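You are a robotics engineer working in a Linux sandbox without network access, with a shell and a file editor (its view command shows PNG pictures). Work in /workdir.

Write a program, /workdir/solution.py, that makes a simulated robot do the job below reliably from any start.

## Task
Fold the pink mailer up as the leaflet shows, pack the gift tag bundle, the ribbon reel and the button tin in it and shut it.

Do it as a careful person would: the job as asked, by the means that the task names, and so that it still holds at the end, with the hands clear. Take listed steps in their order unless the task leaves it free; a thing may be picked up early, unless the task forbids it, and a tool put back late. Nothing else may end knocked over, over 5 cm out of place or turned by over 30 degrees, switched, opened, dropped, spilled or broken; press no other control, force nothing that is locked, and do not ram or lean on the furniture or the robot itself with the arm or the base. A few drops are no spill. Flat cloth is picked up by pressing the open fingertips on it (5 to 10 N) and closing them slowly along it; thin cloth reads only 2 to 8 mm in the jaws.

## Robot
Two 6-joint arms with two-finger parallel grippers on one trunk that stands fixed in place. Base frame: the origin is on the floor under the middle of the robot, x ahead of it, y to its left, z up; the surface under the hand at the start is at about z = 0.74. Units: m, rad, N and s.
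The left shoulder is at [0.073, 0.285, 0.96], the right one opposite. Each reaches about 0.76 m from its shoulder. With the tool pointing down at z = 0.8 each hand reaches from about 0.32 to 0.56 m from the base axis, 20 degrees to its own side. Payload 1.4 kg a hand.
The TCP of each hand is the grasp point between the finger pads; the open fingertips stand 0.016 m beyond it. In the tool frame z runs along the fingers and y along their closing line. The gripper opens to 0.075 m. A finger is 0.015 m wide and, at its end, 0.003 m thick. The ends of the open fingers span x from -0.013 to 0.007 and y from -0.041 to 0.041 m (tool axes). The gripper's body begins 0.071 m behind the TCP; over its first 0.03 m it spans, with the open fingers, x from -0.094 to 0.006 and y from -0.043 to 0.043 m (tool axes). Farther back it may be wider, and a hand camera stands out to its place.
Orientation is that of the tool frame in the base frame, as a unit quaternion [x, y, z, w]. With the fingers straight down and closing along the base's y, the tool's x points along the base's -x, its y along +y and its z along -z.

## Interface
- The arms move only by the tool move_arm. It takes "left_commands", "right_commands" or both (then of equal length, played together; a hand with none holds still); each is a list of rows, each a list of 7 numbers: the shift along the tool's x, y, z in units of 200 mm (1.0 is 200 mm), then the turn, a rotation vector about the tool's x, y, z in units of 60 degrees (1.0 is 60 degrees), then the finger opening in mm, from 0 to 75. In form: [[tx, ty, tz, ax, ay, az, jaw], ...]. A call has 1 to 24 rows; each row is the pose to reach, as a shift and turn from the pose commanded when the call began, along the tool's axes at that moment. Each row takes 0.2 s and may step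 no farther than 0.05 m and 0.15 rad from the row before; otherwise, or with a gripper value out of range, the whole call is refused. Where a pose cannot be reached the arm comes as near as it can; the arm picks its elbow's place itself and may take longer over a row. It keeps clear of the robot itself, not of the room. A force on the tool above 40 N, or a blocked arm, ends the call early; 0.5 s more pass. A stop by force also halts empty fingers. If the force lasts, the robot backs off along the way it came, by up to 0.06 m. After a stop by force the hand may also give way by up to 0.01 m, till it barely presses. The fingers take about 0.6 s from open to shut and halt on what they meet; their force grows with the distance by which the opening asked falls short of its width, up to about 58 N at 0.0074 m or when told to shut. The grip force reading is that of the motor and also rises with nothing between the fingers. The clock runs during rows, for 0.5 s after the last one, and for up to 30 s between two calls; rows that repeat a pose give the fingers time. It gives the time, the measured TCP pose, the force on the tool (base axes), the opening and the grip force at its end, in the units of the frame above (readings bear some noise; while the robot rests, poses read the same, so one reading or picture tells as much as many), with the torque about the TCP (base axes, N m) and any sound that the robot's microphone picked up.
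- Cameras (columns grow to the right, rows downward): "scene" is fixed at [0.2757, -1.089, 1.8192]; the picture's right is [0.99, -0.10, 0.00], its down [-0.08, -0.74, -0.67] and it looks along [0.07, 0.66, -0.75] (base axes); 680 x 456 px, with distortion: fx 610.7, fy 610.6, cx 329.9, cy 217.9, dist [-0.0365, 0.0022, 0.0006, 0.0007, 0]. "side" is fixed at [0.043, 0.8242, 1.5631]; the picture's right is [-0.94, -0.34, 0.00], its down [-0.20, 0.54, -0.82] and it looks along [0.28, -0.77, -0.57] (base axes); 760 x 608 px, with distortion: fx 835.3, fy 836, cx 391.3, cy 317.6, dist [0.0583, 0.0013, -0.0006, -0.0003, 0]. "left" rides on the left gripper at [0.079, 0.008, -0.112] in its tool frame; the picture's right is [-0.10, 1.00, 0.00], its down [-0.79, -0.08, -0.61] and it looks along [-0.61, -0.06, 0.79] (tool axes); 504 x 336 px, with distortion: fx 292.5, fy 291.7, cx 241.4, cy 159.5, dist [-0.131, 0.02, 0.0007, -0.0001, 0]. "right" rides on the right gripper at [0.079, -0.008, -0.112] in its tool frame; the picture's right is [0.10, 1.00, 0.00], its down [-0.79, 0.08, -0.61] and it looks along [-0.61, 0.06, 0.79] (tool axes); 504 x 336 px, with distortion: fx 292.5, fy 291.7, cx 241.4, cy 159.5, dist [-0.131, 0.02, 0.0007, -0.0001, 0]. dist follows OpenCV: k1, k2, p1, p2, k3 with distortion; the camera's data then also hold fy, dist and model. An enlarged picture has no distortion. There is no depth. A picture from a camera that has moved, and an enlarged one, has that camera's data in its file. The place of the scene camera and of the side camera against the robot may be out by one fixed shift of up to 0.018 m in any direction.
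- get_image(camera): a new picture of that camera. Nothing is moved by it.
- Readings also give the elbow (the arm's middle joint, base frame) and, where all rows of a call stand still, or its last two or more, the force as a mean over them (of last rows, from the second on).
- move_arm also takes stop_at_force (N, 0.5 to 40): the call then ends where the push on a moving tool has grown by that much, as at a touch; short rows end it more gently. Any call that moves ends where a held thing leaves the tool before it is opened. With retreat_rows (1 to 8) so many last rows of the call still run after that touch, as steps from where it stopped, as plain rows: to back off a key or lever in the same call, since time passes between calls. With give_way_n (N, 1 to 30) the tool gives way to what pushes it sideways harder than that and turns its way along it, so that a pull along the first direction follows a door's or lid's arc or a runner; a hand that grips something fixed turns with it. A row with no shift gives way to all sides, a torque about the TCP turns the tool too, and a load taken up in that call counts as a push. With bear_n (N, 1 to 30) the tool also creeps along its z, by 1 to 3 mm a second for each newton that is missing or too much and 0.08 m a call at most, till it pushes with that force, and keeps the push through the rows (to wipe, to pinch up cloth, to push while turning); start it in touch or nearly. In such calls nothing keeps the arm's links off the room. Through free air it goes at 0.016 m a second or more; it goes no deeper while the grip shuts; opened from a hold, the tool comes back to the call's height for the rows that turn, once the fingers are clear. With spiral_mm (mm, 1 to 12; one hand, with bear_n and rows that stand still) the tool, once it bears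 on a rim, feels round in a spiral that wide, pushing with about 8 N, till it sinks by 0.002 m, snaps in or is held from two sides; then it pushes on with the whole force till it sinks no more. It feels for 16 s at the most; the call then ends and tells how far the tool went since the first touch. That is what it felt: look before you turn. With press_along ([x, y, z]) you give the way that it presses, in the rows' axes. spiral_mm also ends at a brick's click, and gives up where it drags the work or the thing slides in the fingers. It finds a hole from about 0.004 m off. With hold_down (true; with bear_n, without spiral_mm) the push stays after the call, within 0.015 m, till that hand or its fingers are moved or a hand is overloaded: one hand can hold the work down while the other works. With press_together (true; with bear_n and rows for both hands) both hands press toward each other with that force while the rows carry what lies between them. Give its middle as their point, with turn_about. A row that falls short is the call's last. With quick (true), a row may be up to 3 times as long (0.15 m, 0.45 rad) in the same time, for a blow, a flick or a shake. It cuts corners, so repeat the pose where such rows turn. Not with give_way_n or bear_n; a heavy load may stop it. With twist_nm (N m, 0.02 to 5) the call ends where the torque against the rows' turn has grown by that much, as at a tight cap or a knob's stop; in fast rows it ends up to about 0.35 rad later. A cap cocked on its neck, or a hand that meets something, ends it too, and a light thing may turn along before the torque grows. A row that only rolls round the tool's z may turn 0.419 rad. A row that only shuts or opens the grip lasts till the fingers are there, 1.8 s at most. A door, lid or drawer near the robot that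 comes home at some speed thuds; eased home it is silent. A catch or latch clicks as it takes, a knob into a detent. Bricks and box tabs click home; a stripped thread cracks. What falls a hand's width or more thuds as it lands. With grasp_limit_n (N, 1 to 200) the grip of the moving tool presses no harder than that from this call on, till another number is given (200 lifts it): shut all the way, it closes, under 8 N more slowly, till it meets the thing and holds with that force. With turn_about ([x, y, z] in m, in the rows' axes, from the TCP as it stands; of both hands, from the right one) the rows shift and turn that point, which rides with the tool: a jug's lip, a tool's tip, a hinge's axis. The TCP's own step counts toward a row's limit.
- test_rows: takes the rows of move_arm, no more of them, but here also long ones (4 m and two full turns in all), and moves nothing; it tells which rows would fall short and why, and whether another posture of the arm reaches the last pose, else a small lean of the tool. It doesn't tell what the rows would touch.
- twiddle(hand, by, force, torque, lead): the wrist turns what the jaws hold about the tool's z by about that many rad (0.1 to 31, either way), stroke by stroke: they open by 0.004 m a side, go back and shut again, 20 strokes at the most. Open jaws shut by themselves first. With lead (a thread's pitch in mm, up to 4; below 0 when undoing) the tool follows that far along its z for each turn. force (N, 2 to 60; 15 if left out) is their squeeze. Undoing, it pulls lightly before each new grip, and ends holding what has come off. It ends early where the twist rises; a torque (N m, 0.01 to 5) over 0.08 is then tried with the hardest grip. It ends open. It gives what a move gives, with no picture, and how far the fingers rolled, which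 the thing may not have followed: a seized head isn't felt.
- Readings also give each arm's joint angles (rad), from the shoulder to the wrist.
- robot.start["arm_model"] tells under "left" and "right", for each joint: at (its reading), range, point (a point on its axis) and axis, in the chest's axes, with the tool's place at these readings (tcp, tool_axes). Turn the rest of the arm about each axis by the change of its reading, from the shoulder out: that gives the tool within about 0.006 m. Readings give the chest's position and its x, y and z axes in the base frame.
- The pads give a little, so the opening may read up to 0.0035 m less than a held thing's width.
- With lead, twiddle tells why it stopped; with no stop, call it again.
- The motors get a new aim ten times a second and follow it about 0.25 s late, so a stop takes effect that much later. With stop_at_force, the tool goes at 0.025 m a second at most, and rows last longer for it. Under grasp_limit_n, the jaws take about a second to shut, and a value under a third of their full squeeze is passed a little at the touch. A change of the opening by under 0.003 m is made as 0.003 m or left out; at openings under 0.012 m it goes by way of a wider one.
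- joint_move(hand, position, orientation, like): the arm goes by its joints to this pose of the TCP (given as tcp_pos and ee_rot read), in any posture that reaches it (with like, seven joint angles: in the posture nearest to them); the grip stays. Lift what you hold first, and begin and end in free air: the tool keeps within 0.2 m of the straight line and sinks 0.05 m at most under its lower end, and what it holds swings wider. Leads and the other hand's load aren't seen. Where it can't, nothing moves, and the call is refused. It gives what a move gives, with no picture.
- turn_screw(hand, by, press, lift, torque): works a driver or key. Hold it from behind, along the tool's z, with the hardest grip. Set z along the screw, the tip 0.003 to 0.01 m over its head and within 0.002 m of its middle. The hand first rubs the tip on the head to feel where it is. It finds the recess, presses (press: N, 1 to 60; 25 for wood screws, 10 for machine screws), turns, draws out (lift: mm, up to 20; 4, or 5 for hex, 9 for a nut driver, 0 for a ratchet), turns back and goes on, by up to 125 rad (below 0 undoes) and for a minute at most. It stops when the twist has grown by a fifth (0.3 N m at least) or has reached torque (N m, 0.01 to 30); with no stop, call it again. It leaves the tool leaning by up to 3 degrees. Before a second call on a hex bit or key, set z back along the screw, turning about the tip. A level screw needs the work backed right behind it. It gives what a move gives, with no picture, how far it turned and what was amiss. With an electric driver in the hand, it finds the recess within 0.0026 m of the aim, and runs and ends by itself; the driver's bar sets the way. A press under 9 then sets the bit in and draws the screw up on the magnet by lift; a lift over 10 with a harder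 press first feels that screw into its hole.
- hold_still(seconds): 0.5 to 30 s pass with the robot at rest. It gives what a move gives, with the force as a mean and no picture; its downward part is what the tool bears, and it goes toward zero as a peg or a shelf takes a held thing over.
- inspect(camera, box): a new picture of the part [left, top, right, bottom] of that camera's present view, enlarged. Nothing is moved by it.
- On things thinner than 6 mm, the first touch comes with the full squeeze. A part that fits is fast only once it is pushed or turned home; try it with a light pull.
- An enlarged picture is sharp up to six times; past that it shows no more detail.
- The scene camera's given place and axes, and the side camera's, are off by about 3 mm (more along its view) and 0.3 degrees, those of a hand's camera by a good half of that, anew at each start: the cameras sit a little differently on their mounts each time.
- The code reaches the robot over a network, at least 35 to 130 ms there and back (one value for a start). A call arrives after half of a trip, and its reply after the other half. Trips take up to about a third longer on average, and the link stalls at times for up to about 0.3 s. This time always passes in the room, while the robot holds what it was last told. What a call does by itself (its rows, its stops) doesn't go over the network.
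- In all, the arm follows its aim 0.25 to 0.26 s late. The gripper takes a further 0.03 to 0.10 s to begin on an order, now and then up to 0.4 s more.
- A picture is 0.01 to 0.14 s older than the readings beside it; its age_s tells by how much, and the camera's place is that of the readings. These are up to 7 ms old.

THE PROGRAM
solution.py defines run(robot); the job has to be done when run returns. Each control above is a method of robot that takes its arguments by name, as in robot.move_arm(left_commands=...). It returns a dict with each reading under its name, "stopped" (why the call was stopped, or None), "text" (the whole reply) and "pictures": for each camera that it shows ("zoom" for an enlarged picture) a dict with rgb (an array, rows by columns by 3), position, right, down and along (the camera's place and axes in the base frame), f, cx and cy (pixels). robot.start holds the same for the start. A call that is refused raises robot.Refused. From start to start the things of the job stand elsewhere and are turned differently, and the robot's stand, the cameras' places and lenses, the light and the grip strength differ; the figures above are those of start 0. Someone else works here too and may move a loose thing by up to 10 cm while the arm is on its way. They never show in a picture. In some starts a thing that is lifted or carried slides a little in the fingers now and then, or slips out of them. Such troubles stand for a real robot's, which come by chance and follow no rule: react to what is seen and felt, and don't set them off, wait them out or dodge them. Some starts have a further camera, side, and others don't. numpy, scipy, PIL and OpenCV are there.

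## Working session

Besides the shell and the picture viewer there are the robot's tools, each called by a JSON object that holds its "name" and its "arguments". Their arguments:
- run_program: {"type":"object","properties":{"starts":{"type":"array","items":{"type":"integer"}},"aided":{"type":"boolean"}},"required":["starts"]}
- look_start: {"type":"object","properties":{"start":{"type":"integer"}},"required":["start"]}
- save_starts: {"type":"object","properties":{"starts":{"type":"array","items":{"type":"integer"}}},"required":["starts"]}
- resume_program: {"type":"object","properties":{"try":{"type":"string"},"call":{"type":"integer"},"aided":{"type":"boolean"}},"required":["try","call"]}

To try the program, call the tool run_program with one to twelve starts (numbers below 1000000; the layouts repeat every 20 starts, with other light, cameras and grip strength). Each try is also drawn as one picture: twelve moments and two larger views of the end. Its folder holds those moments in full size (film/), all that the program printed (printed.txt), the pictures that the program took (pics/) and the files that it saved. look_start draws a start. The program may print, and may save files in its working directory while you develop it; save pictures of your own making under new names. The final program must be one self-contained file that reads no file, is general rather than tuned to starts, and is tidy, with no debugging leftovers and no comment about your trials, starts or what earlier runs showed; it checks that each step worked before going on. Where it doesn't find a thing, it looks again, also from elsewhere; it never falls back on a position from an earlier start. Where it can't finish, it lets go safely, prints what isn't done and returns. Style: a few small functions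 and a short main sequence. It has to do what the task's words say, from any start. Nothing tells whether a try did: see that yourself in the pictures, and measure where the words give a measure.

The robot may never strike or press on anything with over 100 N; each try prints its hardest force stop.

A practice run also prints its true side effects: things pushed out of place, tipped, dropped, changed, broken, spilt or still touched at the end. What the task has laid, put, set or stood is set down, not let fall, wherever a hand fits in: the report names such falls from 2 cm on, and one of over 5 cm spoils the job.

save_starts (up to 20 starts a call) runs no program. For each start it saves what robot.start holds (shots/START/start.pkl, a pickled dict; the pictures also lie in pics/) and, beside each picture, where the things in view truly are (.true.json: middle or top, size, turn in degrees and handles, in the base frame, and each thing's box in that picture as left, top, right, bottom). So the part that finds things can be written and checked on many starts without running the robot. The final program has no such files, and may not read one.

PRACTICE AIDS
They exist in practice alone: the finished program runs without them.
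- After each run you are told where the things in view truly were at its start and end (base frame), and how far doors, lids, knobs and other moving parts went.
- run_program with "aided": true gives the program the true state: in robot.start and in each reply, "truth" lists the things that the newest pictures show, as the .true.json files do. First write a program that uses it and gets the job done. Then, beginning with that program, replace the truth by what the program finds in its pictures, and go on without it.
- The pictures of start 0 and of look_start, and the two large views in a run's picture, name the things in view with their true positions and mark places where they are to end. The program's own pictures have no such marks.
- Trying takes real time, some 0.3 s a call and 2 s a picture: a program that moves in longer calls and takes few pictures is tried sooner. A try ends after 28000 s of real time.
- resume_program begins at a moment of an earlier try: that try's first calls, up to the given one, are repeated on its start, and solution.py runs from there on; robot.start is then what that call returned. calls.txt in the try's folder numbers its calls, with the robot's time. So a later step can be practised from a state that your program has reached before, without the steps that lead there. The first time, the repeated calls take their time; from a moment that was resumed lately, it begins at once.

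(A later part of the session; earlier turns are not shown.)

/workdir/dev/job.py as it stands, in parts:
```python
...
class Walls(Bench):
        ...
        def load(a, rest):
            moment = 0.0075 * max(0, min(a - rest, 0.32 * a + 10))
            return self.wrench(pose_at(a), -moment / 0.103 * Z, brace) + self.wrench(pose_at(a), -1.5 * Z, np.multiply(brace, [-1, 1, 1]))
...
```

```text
truly, at the start (base frame, m): pink mailer middle [0.334, -0.105, 0.741], turned -94.0 degrees; gift tag bundle middle [0.321, 0.162, 0.748], turned -96.0 degrees; pink mailer inside top [0.338, -0.105, 0.743], turned -94.0 degrees; ribbon reel middle [0.456, -0.371, 0.748], turned 135.0 degrees; button tin middle [0.429, -0.527, 0.748], turned -59.0 degrees; pink mailer left front ear middle [0.266, 0.013, 0.741], turned to -0.0 degrees (shut 90.0, open 0.0); pink mailer left outer wall middle [0.343, 0.015, 0.741], turned to -0.0 degrees (shut 90.0, open 0.0); pink mailer front wall middle [0.256, -0.099, 0.741], turned to 0.0 degrees (shut 90.0, open 0.0); pink mailer left wall top middle [0.345, 0.044, 0.741], turned to -0.0 degrees (shut 90.0, open 0.0); pink mailer left inner wall middle [0.347, 0.073, 0.741], turned to 0.0 degrees (shut 90.0, open 0.0); pink mailer right inner wall middle [0.321, -0.283, 0.741], turned to 0.0 degrees (shut 90.0, open 0.0); pink mailer left back ear middle [0.419, 0.001, 0.741], turned to 0.0 degrees (shut 90.0, open 0.0); pink mailer right wall top middle [0.323, -0.255, 0.741], turned to 0.0 degrees (shut 90.0, open 0.0); pink mailer back wall middle [0.412, -0.111, 0.741], turned to -0.0 degrees (shut 90.0, open 0.0); pink mailer right outer wall middle [0.325, -0.225, 0.741], turned to -0.0 degrees (shut 90.0, open 0.0); pink mailer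 right front ear middle [0.249, -0.211, 0.741], turned to -0.0 degrees (shut 90.0, open 0.0)
truly, at the end (base frame, m): pink mailer middle [0.436, -0.002, 0.741], turned -89.0 degrees; gift tag bundle middle [0.448, 0.001, 0.751], turned -179.0 degrees; pink mailer inside top [0.44, -0.002, 0.743], turned -89.0 degrees; ribbon reel middle [0.43, 0.047, 0.751], turned -133.0 degrees; button tin middle [0.433, -0.047, 0.751], turned 27.0 degrees; pink mailer right wall top middle [0.438, -0.092, 0.794], turned to 93.9 degrees (shut 90.0, open 0.0); pink mailer left wall top middle [0.435, 0.089, 0.795], turned to 82.0 degrees (shut 90.0, open 0.0); pink mailer right outer wall middle [0.438, -0.095, 0.768], turned to 89.5 degrees (shut 90.0, open 0.0); pink mailer left outer wall middle [0.435, 0.092, 0.768], turned to 89.5 degrees (shut 90.0, open 0.0); pink mailer right front ear middle [0.408, -0.092, 0.767], turned to 89.4 degrees (shut 90.0, open 0.0); pink mailer right inner wall middle [0.438, -0.088, 0.768], turned to 85.3 degrees (shut 90.0, open 0.0); pink mailer left inner wall middle [0.435, 0.085, 0.77], turned to 97.2 degrees (shut 90.0, open 0.0); pink mailer right lid wing middle [0.438, -0.081, 0.773], turned to 97.8 degrees (shut 90.0, open 0.0); pink mailer left lid wing middle [0.436, 0.078, 0.773], turned to 97.4 degrees (shut 90.0, open 0.0); pink mailer right back ear middle [0.466, -0.091, 0.766], turned to 89.4 degrees (shut 90.0, open 0.0); pink mailer lid middle [0.437, -0.002, 0.792], turned to 91.1 degrees (shut 90.0, open 0.0)
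truly, parts that move: pink mailer left front ear turns from 90 (shut) to 0 (open) degrees: -0 at the start, -55.4 to 156.7 on the way, 89.4 at the end; pink mailer left outer wall turns from 90 (shut) to 0 (open) degrees: -0 at the start, -0 to 90.5 on the way, 89.5 at the end; pink mailer front wall turns from 90 (shut) to 0 (open) degrees: 0 at the start, 0 to 153.7 on the way, 89.1 at the end; pink mailer left wall top turns from 90 (shut) to 0 (open) degrees: -0 at the start, -0 to 99.5 on the way, 82 at the end; pink mailer left inner wall turns from 90 (shut) to 0 (open) degrees: 0 at the start, 0 to 108.5 on the way, 97.2 at the end; pink mailer right inner wall turns from 90 (shut) to 0 (open) degrees: 0 at the start, 0 to 99.9 on the way, 85.3 at the end; pink mailer left back ear turns from 90 (shut) to 0 (open) degrees: 0 at the start, -37.8 to 152 on the way, 89.5 at the end; pink mailer right wall top turns from 90 (shut) to 0 (open) degrees: 0 at the start, 0 to 99 on the way, 93.9 at the end

start 5021: the program ran to its end; ended at 790 s after 610 calls; force stops 0; side effects: none; picture: runs/104_start5021/film.png
truly, at the start (base frame, m): pink mailer middle [0.405, -0.036, 0.741], turned -103.0 degrees; gift tag bundle middle [0.417, 0.226, 0.748], turned -166.0 degrees; pink mailer inside top [0.409, -0.037, 0.743], turned -103.0 degrees; ribbon reel middle [0.456, -0.34, 0.748], turned -132.0 degrees; button tin middle [0.591, -0.317, 0.748], turned 127.0 degrees; pink mailer right inner wall middle [0.366, -0.211, 0.741], turned to 0.0 degrees (shut 90.0, open 0.0); pink mailer front wall middle [0.329, -0.019, 0.741], turned to 0.0 degrees (shut 90.0, open 0.0); pink mailer left front ear middle [0.354, 0.09, 0.741], turned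 to -0.0 degrees (shut 90.0, open 0.0); pink mailer right wall top middle [0.372, -0.183, 0.741], turned to -0.0 degrees (shut 90.0, open 0.0); pink mailer right outer wall middle [0.379, -0.154, 0.741], turned to -0.0 degrees (shut 90.0, open 0.0); pink mailer right front ear middle [0.306, -0.129, 0.741], turned to -0.0 degrees (shut 90.0, open 0.0); pink mailer left outer wall middle [0.431, 0.081, 0.741], turned to -0.0 degrees (shut 90.0, open 0.0); pink mailer right back ear middle [0.455, -0.163, 0.741], turned to 0.0 degrees (shut 90.0, open 0.0); pink mailer left wall top middle [0.437, 0.11, 0.741], turned to -0.0 degrees (shut 90.0, open 0.0); pink mailer left inner wall middle [0.444, 0.138, 0.741], turned to -0.0 degrees (shut 90.0, open 0.0); pink mailer back wall middle [0.481, -0.053, 0.741], turned to -0.0 degrees (shut 90.0, open 0.0)
truly, at the end (base frame, m): pink mailer middle [0.448, -0.006, 0.741], turned -88.0 degrees; ribbon reel middle [0.44, 0.037, 0.751], turned -39.0 degrees; pink mailer right wall top middle [0.451, -0.096, 0.795], turned to 80.7 degrees (shut 90.0, open 0.0); pink mailer left wall top middle [0.445, 0.084, 0.795], turned to 83.2 degrees (shut 90.0, open 0.0); pink mailer right outer wall middle [0.452, -0.099, 0.768], turned to 89.5 degrees (shut 90.0, open 0.0); pink mailer right front ear middle [0.422, -0.097, 0.767], turned to 89.4 degrees (shut 90.0, open 0.0); pink mailer left outer wall middle [0.445, 0.088, 0.768], turned to 89.5 degrees (shut 90.0, open 0.0); pink mailer right inner wall middle [0.451, -0.092, 0.77], turned to 98.5 degrees (shut 90.0, open 0.0); pink mailer right lid wing middle [0.451, -0.085, 0.774], turned to 97.0 degrees (shut 90.0, open 0.0); pink mailer left inner wall middle [0.445,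 0.081, 0.77], turned to 96.0 degrees (shut 90.0, open 0.0); pink mailer left lid wing middle [0.446, 0.074, 0.774], turned to 97.5 degrees (shut 90.0, open 0.0); pink mailer lid middle [0.449, -0.006, 0.793], turned to 90.9 degrees (shut 90.0, open 0.0); pink mailer tuck flap middle [0.4, -0.007, 0.767], turned to 88.7 degrees (shut 90.0, open 0.0); pink mailer front wall middle [0.397, -0.008, 0.768], turned to 89.1 degrees (shut 90.0, open 0.0); pink mailer back wall middle [0.499, -0.004, 0.768], turned to 91.4 degrees (shut 90.0, open 0.0); mailer leaflet middle [0.799, -0.045, 0.873], turned -90.0 degrees
truly, parts that move: pink mailer right inner wall turns from 90 (shut) to 0 (open) degrees: 0 at the start, -0.1 to 108.6 on the way, 98.5 at the end; pink mailer front wall turns from 90 (shut) to 0 (open) degrees: 0 at the start, 0 to 153.5 on the way, 89.1 at the end; pink mailer left front ear turns from 90 (shut) to 0 (open) degrees: -0 at the start, -48.4 to 157.9 on the way, 89.4 at the end; pink mailer right wall top turns from 90 (shut) to 0 (open) degrees: -0 at the start, -0 to 98.5 on the way, 80.7 at the end; pink mailer right outer wall turns from 90 (shut) to 0 (open) degrees: -0 at the start, -0.8 to 90.5 on the way, 89.5 at the end; pink mailer right front ear turns from 90 (shut) to 0 (open) degrees: -0 at the start, -48.4 to 161.9 on the way, 89.4 at the end; pink mailer left outer wall turns from 90 (shut) to 0 (open) degrees: -0 at the start, -0 to 90.5 on the way, 89.5 at the end; pink mailer right back ear turns from 90 (shut) to 0 (open) degrees: 0 at the start, -20.2 to 159.7 on the way, 89.4 at the end

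start 5022: the program ran to its end; ended at 884 s after 619 calls; force stops 0; side effects: none; picture: runs/104_start5022/film.png
truly, at the start (base frame, m): pink mailer middle [0.323, -0.071, 0.741], turned -88.0 degrees; gift tag bundle middle [0.275, 0.243, 0.748], turned 82.0 degrees; pink mailer inside top [0.327, -0.071, 0.743], turned -88.0 degrees; ribbon reel middle [0.437, -0.261, 0.748], turned 76.0 degrees; button tin middle [0.34, -0.343, 0.748], turned 172.0 degrees; pink mailer left front ear middle [0.243, 0.038, 0.741], turned to -0.0 degrees (shut 90.0, open 0.0); pink mailer left outer wall middle [0.319, 0.049, 0.741], turned to -0.0 degrees (shut 90.0, open 0.0); pink mailer left wall top middle [0.318, 0.079, 0.741], turned to -0.0 degrees (shut 90.0, open 0.0); pink mailer left inner wall middle [0.317, 0.108, 0.741], turned to -0.0 degrees (shut 90.0, open 0.0); pink mailer front wall middle [0.246, -0.074, 0.741], turned to 0.0 degrees (shut 90.0, open 0.0); pink mailer left back ear middle [0.396, 0.044, 0.741], turned to 0.0 degrees (shut 90.0, open 0.0); pink mailer right inner wall middle [0.329, -0.25, 0.741], turned to 0.0 degrees (shut 90.0, open 0.0); pink mailer right wall top middle [0.328, -0.221, 0.741], turned to -0.0 degrees (shut 90.0, open 0.0); pink mailer back wall middle [0.401, -0.069, 0.741], turned to -0.0 degrees (shut 90.0, open 0.0); pink mailer right outer wall middle [0.327, -0.191, 0.741], turned to -0.0 degrees (shut 90.0, open 0.0); pink mailer right front ear middle [0.25, -0.186, 0.741], turned to -0.0 degrees (shut 90.0, open 0.0)
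truly, at the end (base frame, m): pink mailer middle [0.442, 0.002, 0.741], turned -88.0 degrees; pink mailer left wall top middle [0.439, 0.092, 0.795], turned to 82.0 degrees (shut 90.0, open 0.0); pink mailer right wall top middle [0.446, -0.089, 0.795], turned to 81.1 degrees (shut 90.0, open 0.0); pink mailer right outer wall middle [0.446, -0.092, 0.768], turned to 89.5 degrees (shut 90.0, open 0.0); pink mailer left outer wall middle [0.439, 0.095, 0.768], turned to 89.5 degrees (shut 90.0, open 0.0); pink mailer right inner wall middle [0.446, -0.085, 0.77], turned to 98.0 degrees (shut 90.0, open 0.0); pink mailer left inner wall middle [0.439, 0.088, 0.77], turned to 97.2 degrees (shut 90.0, open 0.0); pink mailer right lid wing middle [0.446, -0.078, 0.773], turned to 97.6 degrees (shut 90.0, open 0.0); pink mailer left lid wing middle [0.44, 0.081, 0.774], turned to 97.3 degrees (shut 90.0, open 0.0); pink mailer lid middle [0.443, 0.002, 0.792], turned to 90.9 degrees (shut 90.0, open 0.0); pink mailer tuck flap middle [0.394, 0.0, 0.767], turned to 88.6 degrees (shut 90.0, open 0.0); pink mailer front wall middle [0.391, 0.0, 0.768], turned to 89.1 degrees (shut 90.0, open 0.0); pink mailer back wall middle [0.493, 0.003, 0.768], turned to 91.4 degrees (shut 90.0, open 0.0); mailer leaflet middle [0.699, 0.007, 0.873], turned -89.0 degrees; tape dispenser middle [0.728, -0.37, 0.776], turned -76.0 degrees; ball of twine middle [0.713, 0.405, 0.775], turned -90.0 degrees
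truly, parts that move: pink mailer left front ear turns from 90 (shut) to 0 (open) degrees: -0 at the start, -48.3 to 157.7 on the way, 89.4 at the end; pink mailer left outer wall turns from 90 (shut) to 0 (open) degrees: -0 at the start, -0 to 90.5 on the way, 89.5 at the end; pink mailer left wall top turns from 90 (shut) to 0 (open) degrees: -0 at the start, -0 to 99.4 on the way, 82 at the end; pink mailer left inner wall turns from 90 (shut) to 0 (open) degrees: -0 at the start, -0 to 108.2 on the way, 97.2 at the end; pink mailer front wall turns from 90 (shut) to 0 (open) degrees: 0 at the start, 0 to 153.5 on the way, 89.1 at the end; pink mailer left back ear turns from 90 (shut) to 0 (open) degrees: 0 at the start, -34.5 to 155 on the way, 89.4 at the end; pink mailer right inner wall turns from 90 (shut) to 0 (open) degrees: 0 at the start, 0 to 105.7 on the way, 98 at the end; pink mailer right wall top turns from 90 (shut) to 0 (open) degrees: -0 at the start, -0 to 99 on the way, 81.1 at the end

start 5026: the program ran to its end; ended at 913 s after 628 calls; force stops 1, the hardest at 40 N; side effects: none; picture: runs/104_start5026/film.png
truly, at the start (base frame, m): pink mailer middle [0.325, -0.115, 0.741], turned -77.0 degrees; gift tag bundle middle [0.388, 0.077, 0.748], turned 170.0 degrees; pink mailer inside top [0.329, -0.114, 0.743], turned -77.0 degrees; ribbon reel middle [0.343, -0.409, 0.748], turned 61.0 degrees; button tin middle [0.423, -0.36, 0.748], turned 21.0 degrees; pink mailer left outer wall middle [0.297, 0.002, 0.741], turned to -0.0 degrees (shut 90.0, open 0.0); pink mailer left wall top middle [0.291, 0.031, 0.741], turned to -0.0 degrees (shut 90.0, open 0.0); pink mailer left inner wall middle [0.284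, 0.059, 0.741], turned to -0.0 degrees (shut 90.0, open 0.0); pink mailer left front ear middle [0.225, -0.023, 0.741], turned to -0.0 degrees (shut 90.0, open 0.0); pink mailer left back ear middle [0.374, 0.012, 0.741], turned to 0.0 degrees (shut 90.0, open 0.0); pink mailer front wall middle [0.249, -0.132, 0.741], turned to 0.0 degrees (shut 90.0, open 0.0); pink mailer back wall middle [0.401, -0.097, 0.741], turned to -0.0 degrees (shut 90.0, open 0.0); pink mailer right front ear middle [0.275, -0.241, 0.741], turned to -0.0 degrees (shut 90.0, open 0.0); pink mailer left lid wing middle [0.453, 0.019, 0.741], turned to 0.0 degrees (shut 90.0, open 0.0); pink mailer right inner wall middle [0.365, -0.289, 0.741], turned to 0.0 degrees (shut 90.0, open 0.0); pink mailer right wall top middle [0.359, -0.261, 0.741], turned to -0.0 degrees (shut 90.0, open 0.0)
truly, at the end (base frame, m): pink mailer middle [0.435, -0.01, 0.741], turned -90.0 degrees; gift tag bundle middle [0.443, -0.011, 0.751], turned 179.0 degrees; ribbon reel middle [0.426, 0.035, 0.751], turned 152.0 degrees; pink mailer right wall top middle [0.434, -0.1, 0.795], turned to 82.7 degrees (shut 90.0, open 0.0); pink mailer left wall top middle [0.435, 0.08, 0.795], turned to 88.7 degrees (shut 90.0, open 0.0); pink mailer right outer wall middle [0.434, -0.103, 0.768], turned to 89.5 degrees (shut 90.0, open 0.0); pink mailer left outer wall middle [0.435, 0.084, 0.768], turned to 89.5 degrees (shut 90.0, open 0.0); pink mailer right front ear middle [0.405, -0.1, 0.767], turned to 89.4 degrees (shut 90.0, open 0.0); pink mailer left front ear middle [0.406, 0.08, 0.767], turned to 89.4 degrees (shut 90.0, open 0.0); pink mailer right inner wall middle [0.434, -0.096, 0.77], turned to 96.4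 degrees (shut 90.0, open 0.0); pink mailer left inner wall middle [0.435, 0.076, 0.769], turned to 90.5 degrees (shut 90.0, open 0.0); pink mailer right lid wing middle [0.435, -0.09, 0.773], turned to 97.3 degrees (shut 90.0, open 0.0); pink mailer left lid wing middle [0.436, 0.07, 0.773], turned to 96.4 degrees (shut 90.0, open 0.0); pink mailer lid middle [0.435, -0.01, 0.792], turned to 91.3 degrees (shut 90.0, open 0.0); pink mailer front wall middle [0.383, -0.01, 0.768], turned to 89.2 degrees (shut 90.0, open 0.0); pink mailer tuck flap middle [0.386, -0.01, 0.767], turned to 88.2 degrees (shut 90.0, open 0.0)
truly, parts that move: pink mailer left outer wall turns from 90 (shut) to 0 (open) degrees: -0 at the start, -0 to 90.4 on the way, 89.5 at the end; pink mailer left wall top turns from 90 (shut) to 0 (open) degrees: -0 at the start, -0 to 98.7 on the way, 88.7 at the end; pink mailer left inner wall turns from 90 (shut) to 0 (open) degrees: -0 at the start, -0 to 108.3 on the way, 90.5 at the end; pink mailer left front ear turns from 90 (shut) to 0 (open) degrees: -0 at the start, -46.4 to 164 on the way, 89.4 at the end; pink mailer left back ear turns from 90 (shut) to 0 (open) degrees: 0 at the start, -33.9 to 153.5 on the way, 89.4 at the end; pink mailer front wall turns from 90 (shut) to 0 (open) degrees: 0 at the start, 0 to 152.9 on the way, 89.2 at the end; pink mailer back wall turns from 90 (shut) to 0 (open) degrees: -0 at the start, -0 to 149.1 on the way, 91.3 at the end; pink mailer right front ear turns from 90 (shut) to 0 (open) degrees: -0 at the start, -46.4 to 162.4 on the way, 89.4 at the end
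```

```bash
cd /workdir/runs; cat 104_start*/printed.txt | wc -c; ls 104_start5017 104_start5017/pics | head -30; for s in 5017 5026; do grep -n -i -B3 -A3 "stop\|limit" 104_start$s/calls.txt | head -40; done; cat /tmp/mp.py
```

```text
0
104_start5017:
calls.txt
film
film.png
pics
printed.txt
solution.py

104_start5017/pics:
000_left.json
000_left.png
000_right.json
000_right.png
000_scene.json
000_scene.png
000_side.json
000_side.png
002_scene.json
002_scene.png
003_side.json
003_side.png
004_left.json
004_left.png
005_right.json
005_right.png
007_left.json
007_left.png
008_right.json
008_right.png
011_left.json
import sys,glob,cv2,numpy as np
d=sys.argv[1];want=[int(x) for x in sys.argv[2:]]
calls=[int(l.split()[0]) for l in open(d+'/calls.txt') if l.split()[3] in('inspect','get_image')]
pics=[p for p in sorted(glob.glob(d+'/pics/*.png')) if '/000_' not in p]
print(len(calls),len(pics))
m=dict(zip(calls,pics));ims=[]
for c in want:
    im=cv2.imread(m[c]);h,w=im.shape[:2];s=min(480/w,340/h);im=cv2.resize(im,None,fx=s,fy=s,interpolation=cv2.INTER_AREA)
    o=np.zeros((340,480,3),np.uint8);o[:im.shape[0],:im.shape[1]]=im[:340,:480];cv2.putText(o,'%d %s'%(c,m[c][-13:-4]),(3,14),0,.5,(0,255,255));ims.append(o)
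ims+=[0*ims[0]]*(-len(ims)%4)
cv2.imwrite('/tmp/a.png',np.vstack([np.hstack(ims[i:i+4]) for i in range(0,len(ims),4)]))
```

```bash
cd /workdir/runs; python3 - <<'E'
import glob,json,cv2,numpy as np
ims=[]
for d in sorted(glob.glob('104_start*')):
    best=None
    for f in sorted(glob.glob(d+'/pics/*_left.json')+glob.glob(d+'/pics/*_right.json')):
        c=json.load(open(f));p=np.array(c['position']);a=np.array(c['along'])
        n=int(f.split('/')[-1][:3])
        hit=p+a*(0.75-p[2])/a[2]
        if best is None: best=[]
        best.append((n,f,p,a,hit))
    # in_tray views: the camera near the middle, about 0.22 high
    cand=[b for b in best if abs(b[2][1])<0.06 and 0.93<b[2][2]<1.0 and b[0]>60]
    print(d,[(b[0],b[1][-9:-5]) for b in cand])
    im=cv2.imread(cand[-1][1][:-4]+'png');cv2.putText(im,d[-4:]+' %d'%cand[-1][0],(3,16),0,.6,(0,255,255),2);ims.append(cv2.resize(im,(450,300)))
cv2.imwrite('/tmp/a.png',np.vstack([np.hstack(ims[i:i+4]) for i in range(0,12,4)]))
E
head -3 104_start5017/calls.txt; awk '{print $4}' 104_start5017/calls.txt | sort | uniq -c; grep -n joint_move 104_start5017/calls.txt 104_start5026/calls.txt
```

```text
104_start5012 []
1 1.8 s move_arm
2 1.9 s get_image
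3 2.0 s get_image
    218 get_image
      8 hold_still
    108 inspect
      2 joint_move
    411 move_arm
104_start5017/calls.txt:129:129 163.0 s joint_move
104_start5017/calls.txt:130:130 163.8 s joint_move
104_start5026/calls.txt:42:42 50.4 s joint_move
104_start5026/calls.txt:43:43 51.2 s joint_moveTraceback (most recent call last):
  File "<stdin>", line 14, in <module>
IndexError: list index out of range
```

View /tmp/a.png

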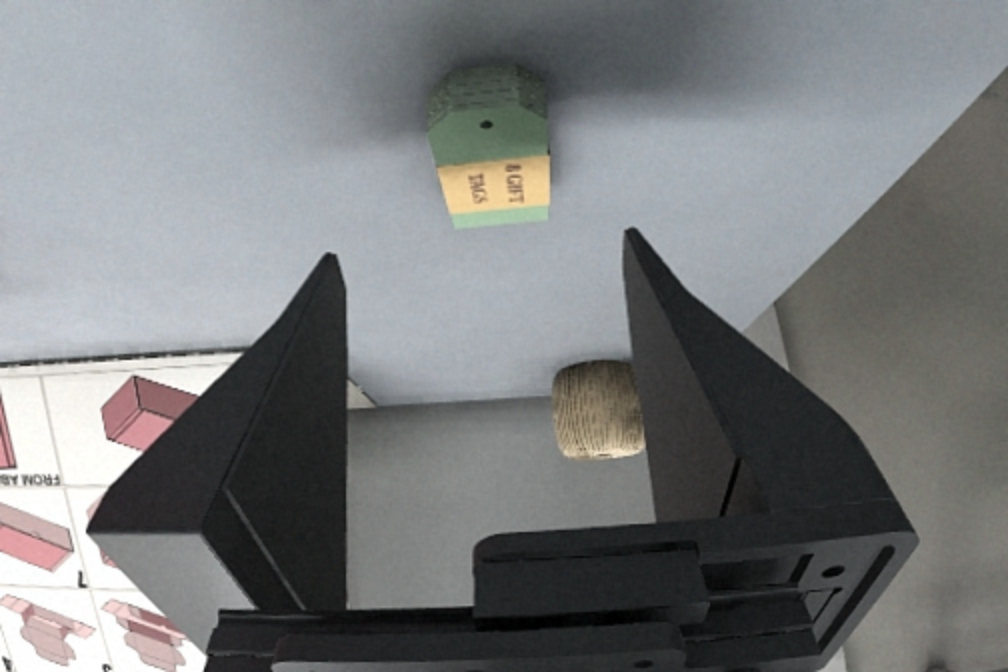

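```bash
cd /workdir/runs; python3 - <<'E'
import glob,json,cv2,numpy as np
ims=[]
for d in sorted(glob.glob('104_start*')):
    cand=[]
    fs=sorted(glob.glob(d+'/pics/*.json'))
    for f in fs:
        if not f.endswith(('_left.json','_right.json')): continue
        c=json.load(open(f));p=np.array(c['position']);a=np.array(c['along'])
        n=int(f.split('/')[-1][:3])
        if n>0.6*len(fs) and abs(p[1])<0.13 and p[2]>0.93 and a[2]<-0.7: cand.append((n,f,p.round(2)))
    print(d,len(fs),[(b[0],b[1][-9:-5]) for b in cand])
    im=cv2.imread(cand[-1][1][:-4]+'png');cv2.putText(im,d[-4:]+' %d'%cand[-1][0],(3,16),0,.6,(0,255,255),2);ims.append(cv2.resize(im,(450,300)))
cv2.imwrite('/tmp/b.png',np.vstack([np.hstack(ims[i:i+4]) for i in range(0,12,4)]))
E
```

```text
104_start5012 267 []Traceback (most recent call last):
  File "<stdin>", line 12, in <module>
IndexError: list index out of range
```

```bash
cd /workdir/runs; python3 - <<'E'
import glob,json,numpy as np
fs=sorted(glob.glob('104_start5012/pics/*.json'))
for f in fs[-110:]:
    if f.endswith(('_left.json','_right.json')):
        c=json.load(open(f));print(f[-14:],np.round(c['position'],2),np.round(c['along'],2))
E
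```

```text
/388_left.json [0.38 0.33 0.94] [ 0.21 -0.9  -0.39]
389_right.json [ 0.39 -0.17  0.83] [-0.06  0.97 -0.24]
/392_left.json [0.38 0.33 0.94] [ 0.21 -0.9  -0.39]
393_right.json [ 0.39 -0.17  0.83] [-0.06  0.97 -0.24]
/399_left.json [0.54 0.28 0.95] [-0.4  -0.82 -0.42]
400_right.json [ 0.31 -0.1   0.82] [ 0.58  0.79 -0.19]
/403_left.json [0.54 0.28 0.95] [-0.4  -0.82 -0.42]
404_right.json [ 0.31 -0.1   0.82] [ 0.58  0.79 -0.19]
/407_left.json [0.54 0.28 0.95] [-0.4  -0.82 -0.42]
408_right.json [ 0.31 -0.1   0.82] [ 0.58  0.79 -0.19]
/414_left.json [0.54 0.28 0.95] [-0.4  -0.82 -0.42]
415_right.json [ 0.21 -0.21  0.94] [ 0.76  0.54 -0.36]
/420_left.json [0.22 0.31 1.08] [ 0.64 -0.09 -0.76]
421_right.json [ 0.22 -0.31  1.07] [ 0.66  0.07 -0.75]
/423_left.json [0.22 0.34 0.87] [ 0.9  -0.28 -0.32]
/440_left.json [0.54 0.31 0.94] [-0.39 -0.82 -0.42]
441_right.json [ 0.2  -0.24  0.94] [ 0.76  0.55 -0.35]
443_right.json [ 0.33 -0.08  0.97] [ 0.54  0.5  -0.67]
/448_left.json [0.22 0.31 1.08] [ 0.63 -0.08 -0.77]
449_right.json [ 0.21 -0.31  1.08] [ 0.64  0.08 -0.76]
451_right.json [ 0.47 -0.3   0.89] [ 0.89  0.06 -0.45]
/476_left.json [0.54 0.31 0.94] [-0.39 -0.82 -0.41]
477_right.json [ 0.2  -0.24  0.94] [ 0.77  0.53 -0.36]
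479_right.json [ 0.33 -0.07  0.97] [ 0.54  0.5  -0.67]
/484_left.json [0.22 0.31 1.08] [ 0.63 -0.09 -0.77]
485_right.json [ 0.21 -0.31  1.08] [ 0.64  0.08 -0.77]
487_right.json [ 0.24 -0.34  0.89] [ 0.89  0.06 -0.46]
/505_left.json [0.54 0.3  0.95] [-0.4  -0.82 -0.41]
506_right.json [ 0.2  -0.24  0.94] [ 0.77  0.52 -0.37]
508_right.json [ 0.32 -0.08  0.97] [ 0.54  0.51 -0.67]
/513_left.json [0.54 0.28 0.95] [-0.38 -0.83 -0.41]
514_right.json [ 0.21 -0.22  0.94] [ 0.76  0.55 -0.34]
/517_left.json [0.54 0.28 0.95] [-0.38 -0.83 -0.41]
518_right.json [ 0.21 -0.22  0.94] [ 0.76  0.55 -0.34]
/521_left.json [0.54 0.28 0.95] [-0.38 -0.83 -0.41]
522_right.json [ 0.21 -0.22  0.94] [ 0.76  0.55 -0.34]
/532_left.json [0.4  0.33 0.94] [ 0.23 -0.89 -0.39]
533_right.json [ 0.41 -0.17  0.82] [-0.08  0.97 -0.23]
/536_left.json [0.4  0.33 0.94] [ 0.23 -0.89 -0.39]
537_right.json [ 0.41 -0.17  0.82] [-0.08  0.97 -0.23]
/540_left.json [0.4  0.33 0.94] [ 0.23 -0.89 -0.39]
541_right.json [ 0.41 -0.17  0.82] [-0.08  0.97 -0.23]
/558_left.json [0.43 0.23 0.99] [ 0.09 -0.75 -0.66]
559_right.json [ 0.41 -0.17  0.82] [-0.07  0.97 -0.23]
/567_left.json [0.39 0.33 0.94] [ 0.24 -0.89 -0.39]
568_right.json [ 0.4  -0.33  0.94] [ 0.24  0.88 -0.4 ]
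/578_left.json [0.41 0.17 0.82] [-0.09 -0.97 -0.23]
579_right.json [ 0.4  -0.33  0.94] [ 0.25  0.88 -0.4 ]
/596_left.json [0.41 0.17 0.82] [-0.09 -0.97 -0.23]
597_right.json [ 0.43 -0.22  0.99] [ 0.11  0.75 -0.65]
/624_left.json [0.4  0.33 0.95] [ 0.23 -0.89 -0.4 ]
625_right.json [ 0.39 -0.33  0.94] [ 0.24  0.89 -0.39]
/638_left.json [0.39 0.33 0.94] [ 0.27 -0.88 -0.38]
639_right.json [ 0.4  -0.33  0.94] [ 0.2   0.89 -0.4 ]
/642_left.json [0.39 0.32 0.94] [ 0.27 -0.88 -0.38]
643_right.json [ 0.4  -0.33  0.94] [ 0.2   0.89 -0.4 ]
/646_left.json [0.39 0.32 0.94] [ 0.27 -0.88 -0.38]
647_right.json [ 0.4  -0.33  0.94] [ 0.2   0.89 -0.4 ]
/649_left.json [0.45 0.33 0.85] [-0.08 -0.99 -0.13]
650_right.json [ 0.45 -0.33  0.85] [-0.09  0.99 -0.14]
```

```bash
cd /workdir/runs; python3 - <<'E'
import glob,json,cv2,numpy as np
ims=[];ends=[]
for d in sorted(glob.glob('104_start*')):
    cand=[]
    fs=sorted(glob.glob(d+'/pics/*.json'))
    for f in fs[len(fs)//2:]:
        if not f.endswith(('_left.json','_right.json')): continue
        c=json.load(open(f));p=np.array(c['position']);a=np.array(c['along'])
        n=int(f.split('/')[-1][:3])
        if abs(p[1])<0.13 and p[2]>0.95 and a[2]<-0.6: cand.append((n,f,p.round(2)))
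    print(d,len(fs),[(b[0],b[1][-9:-5]) for b in cand])
    im=cv2.imread(cand[-1][1][:-4]+'png');cv2.putText(im,d[-4:]+' %d'%cand[-1][0],(3,16),0,.6,(0,255,255),2);ims.append(cv2.resize(im,(450,300)))
    im=cv2.imread(sorted(glob.glob(d+'/film/*.png'))[-1]);cv2.putText(im,d[-4:],(30,20),0,.7,(0,255,255),2);ends.append(cv2.resize(im,(480,300)))
cv2.imwrite('/tmp/b.png',np.vstack([np.hstack(ims[i:i+4]) for i in range(0,12,4)]))
cv2.imwrite('/tmp/c.png',np.vstack([np.hstack(ends[i:i+4]) for i in range(0,12,4)]))
E
```

```text
104_start5012 267 [(443, 'ight'), (479, 'ight'), (508, 'ight')]
104_start5013 256 [(431, 'ight'), (462, 'ight'), (492, 'ight')]
104_start5014 219 [(400, 'ight'), (434, 'ight'), (466, 'ight')]
104_start5015 240 [(452, 'ight'), (483, 'ight'), (514, 'ight')]
104_start5016 213 [(397, 'ight'), (430, 'ight'), (460, 'ight')]
104_start5017 330 [(444, 'ight'), (477, 'ight'), (520, 'ight'), (552, 'ight')]
104_start5018 310 [(540, 'ight'), (572, 'ight'), (603, 'ight')]
104_start5019 298 [(478, 'ight'), (511, 'ight'), (542, 'ight')]
104_start5020 195 [(379, 'ight'), (411, 'ight'), (443, 'ight')]
104_start5021 275 [(434, 'ight'), (467, 'ight'), (498, 'ight')]
104_start5022 248 [(474, 'ight'), (507, 'ight'), (536, 'ight')]
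104_start5026 244 [(487, 'ight'), (519, 'ight'), (547, 'ight')]
```

View /tmp/b.png

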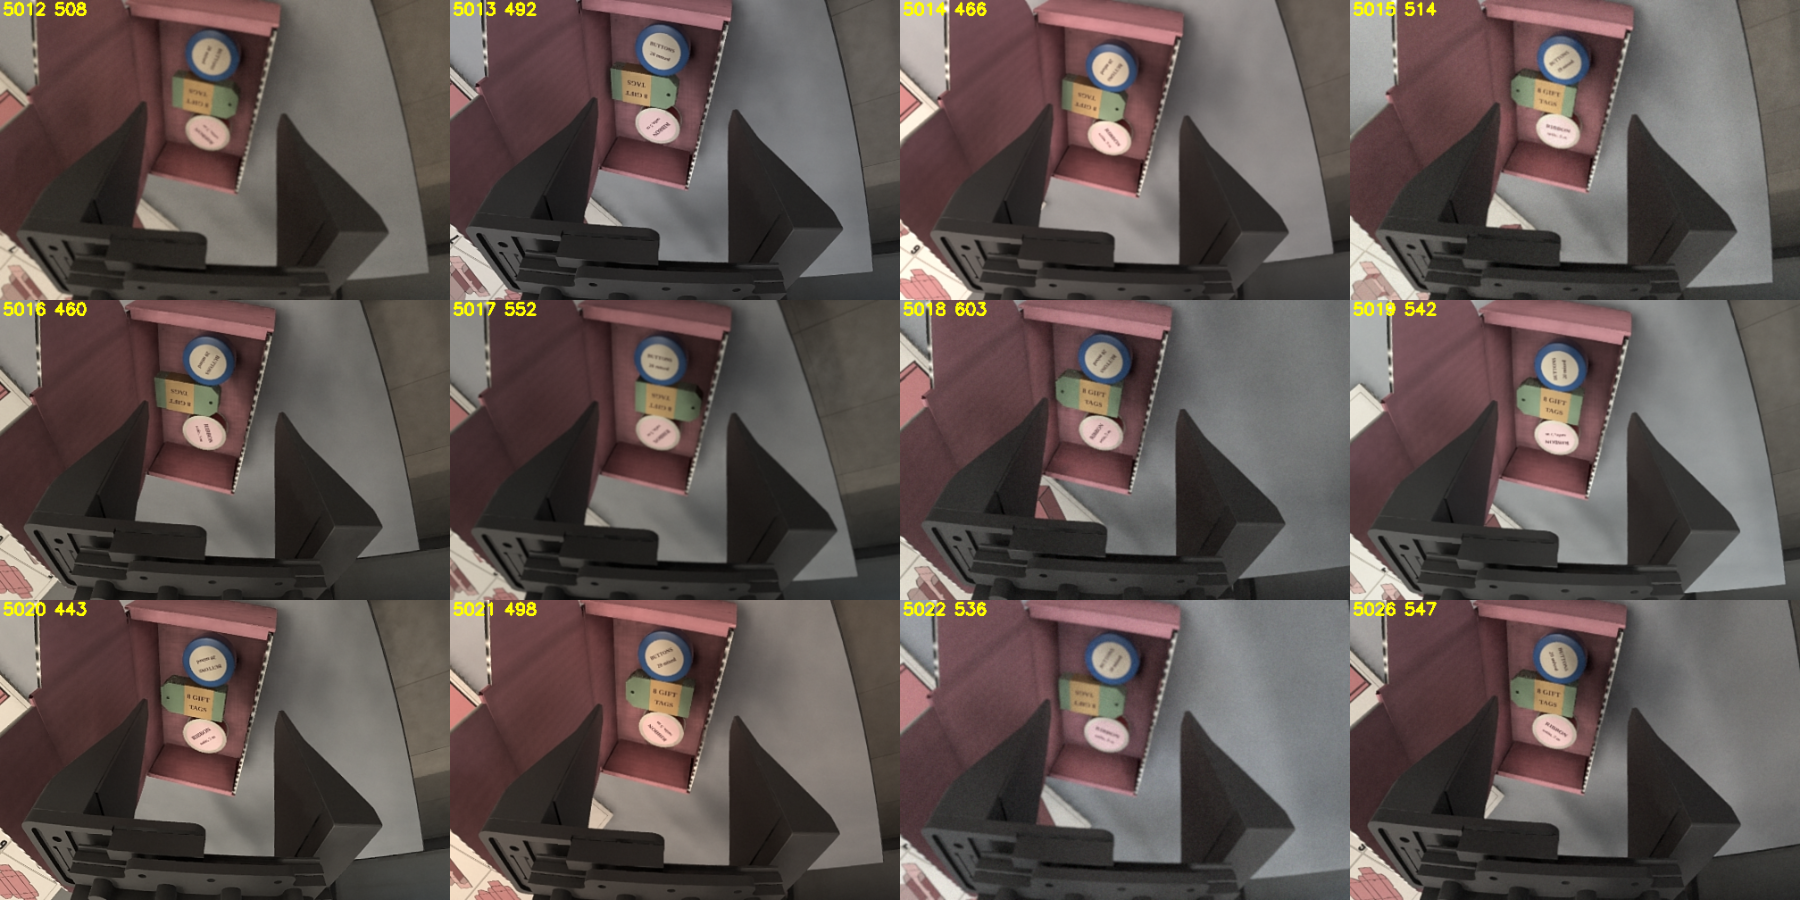

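View /tmp/c.png

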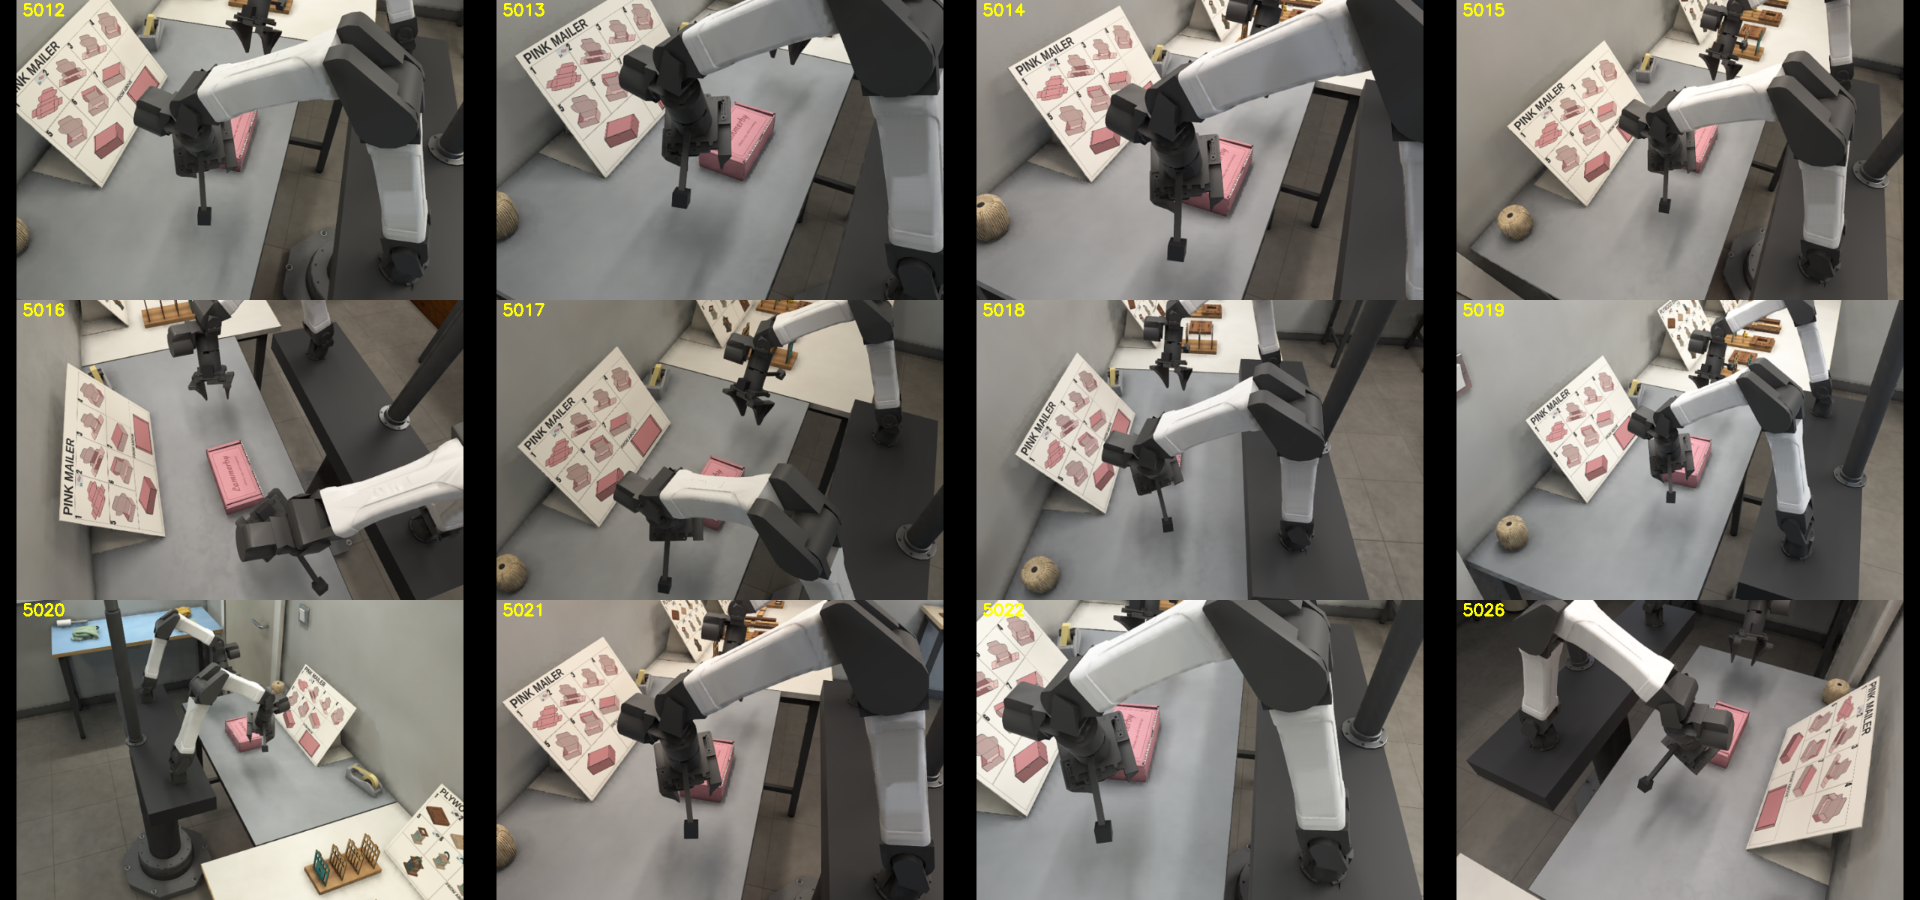

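```bash
cd /workdir/runs; sed -n 108,134p 104_start5017/calls.txt | tr '\n' ';'; echo; sed -n 20,48p 104_start5026/calls.txt | tr '\n' ';'; echo; python3 - <<'E'
import glob,json,cv2,numpy as np
def pics(d,lo,hi):
    return [f for f in sorted(glob.glob(d+'/pics/*.png')) if lo<=int(f.split('/')[-1][:3])<=hi]
print([f[-13:] for f in pics('104_start5017',440,525)])
print([f[-13:] for f in pics('104_start5026',15,60)])
print([f[-13:] for f in pics('104_start5017',110,150)])
E
```

```text
108 135.5 s inspect;109 135.6 s inspect;110 135.8 s get_image;111 135.9 s get_image;112 137.2 s move_arm;113 138.2 s move_arm;114 139.2 s move_arm;115 140.2 s move_arm;116 141.4 s move_arm;117 142.4 s move_arm;118 148.2 s move_arm;119 151.4 s move_arm;120 152.3 s move_arm;121 153.4 s move_arm;122 154.2 s move_arm;123 155.2 s move_arm;124 156.5 s move_arm;125 157.8 s move_arm;126 158.8 s move_arm;127 159.8 s move_arm;128 162.2 s move_arm;129 163.0 s joint_move;130 163.8 s joint_move;131 163.9 s inspect;132 164.0 s inspect;133 164.2 s get_image;134 164.3 s get_image;
20 21.2 s get_image;21 21.3 s get_image;22 23.2 s move_arm;23 23.4 s get_image;24 23.5 s get_image;25 23.7 s get_image;26 23.8 s get_image;27 33.0 s move_arm;28 33.2 s get_image;29 34.9 s move_arm;30 36.1 s move_arm;31 36.9 s move_arm;32 38.2 s move_arm;33 39.0 s move_arm;34 40.2 s move_arm;35 41.2 s move_arm;36 42.2 s move_arm;37 43.1 s move_arm;38 44.3 s move_arm;39 45.1 s move_arm;40 46.0 s move_arm;41 49.6 s move_arm;42 50.4 s joint_move;43 51.2 s joint_move;44 51.4 s inspect;45 51.5 s inspect;46 51.6 s get_image;47 51.8 s get_image;48 55.6 s move_arm;
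['/440_zoom.png', '/441_left.png', '442_right.png', '444_right.png', '447_scene.png', '/448_side.png', '/449_left.png', '450_right.png', '452_right.png', '/472_zoom.png', '/473_zoom.png', '/474_left.png', '475_right.png', '477_right.png', '480_scene.png', '/481_side.png', '/482_left.png', '483_right.png', '485_right.png', '498_scene.png', '/499_side.png', '/500_left.png', '501_right.png', '503_right.png', '/515_zoom.png', '/516_zoom.png', '/517_left.png', '518_right.png', '520_right.png', '523_scene.png', '/524_side.png', '/525_left.png']
['015_right.png', '/018_zoom.png', '/019_zoom.png', '020_scene.png', '/021_side.png', '/022_left.png', '023_right.png', '025_scene.png', '/026_side.png', '/027_left.png', '028_right.png', '/031_left.png', '/050_zoom.png', '/051_zoom.png', '/052_left.png', '053_right.png', '056_scene.png', '/057_side.png', '/058_left.png', '059_right.png']
['/121_zoom.png', '/122_zoom.png', '/123_left.png', '124_right.png', '/126_zoom.png', '/127_zoom.png', '/128_left.png', '129_right.png']
```

```bash
cd /workdir/runs; python3 - <<'E'
import glob,cv2,numpy as np
fs=['104_start5026/pics/'+n for n in('025_scene.png','031_left.png','056_scene.png','052_left.png')]+['104_start5017/pics/'+n for n in('444_right.png','452_right.png','477_right.png','480_scene.png','485_right.png','498_scene.png','503_right.png','520_right.png')]
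ims=[]
for f in fs:
    im=cv2.resize(cv2.imread(f),(480,320));cv2.putText(im,f[9:13]+' '+f.split('/')[-1],(3,16),0,.6,(0,255,255),2);ims.append(im)
cv2.imwrite('/tmp/b.png',np.vstack([np.hstack(ims[i:i+4]) for i in range(0,12,4)]))
E
python3 - <<'E'
import glob
d='/workdir/runs/104_start5017'
calls=[l.split() for l in open(d+'/calls.txt')]
pc=[int(c[0]) for c in calls if c[3] in('inspect','get_image')]
pics=[p for p in sorted(glob.glob(d+'/pics/*.png')) if '/000_' not in p]
m={p.split('/')[-1]:c for p,c in zip(pics,pc)}
a,b=m['452_right.png'],m['477_right.png']
print(a,b,[(c[0],c[1],c[3][:4]) for c in calls[a-1:b]])
E
```

```text
412 436 [('412', '568.9', 'get_'), ('413', '570.0', 'move'), ('414', '571.0', 'move'), ('415', '571.9', 'move'), ('416', '573.3', 'move'), ('417', '574.5', 'move'), ('418', '576.8', 'move'), ('419', '582.2', 'move'), ('420', '583.2', 'move'), ('421', '584.2', 'move'), ('422', '587.4', 'move'), ('423', '589.2', 'move'), ('424', '590.2', 'move'), ('425', '591.2', 'move'), ('426', '592.0', 'move'), ('427', '593.2', 'move'), ('428', '598.6', 'move'), ('429', '600.0', 'move'), ('430', '604.3', 'move'), ('431', '604.4', 'insp'), ('432', '604.5', 'insp'), ('433', '604.6', 'get_'), ('434', '604.7', 'get_'), ('435', '607.5', 'move'), ('436', '607.6', 'get_')]
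```

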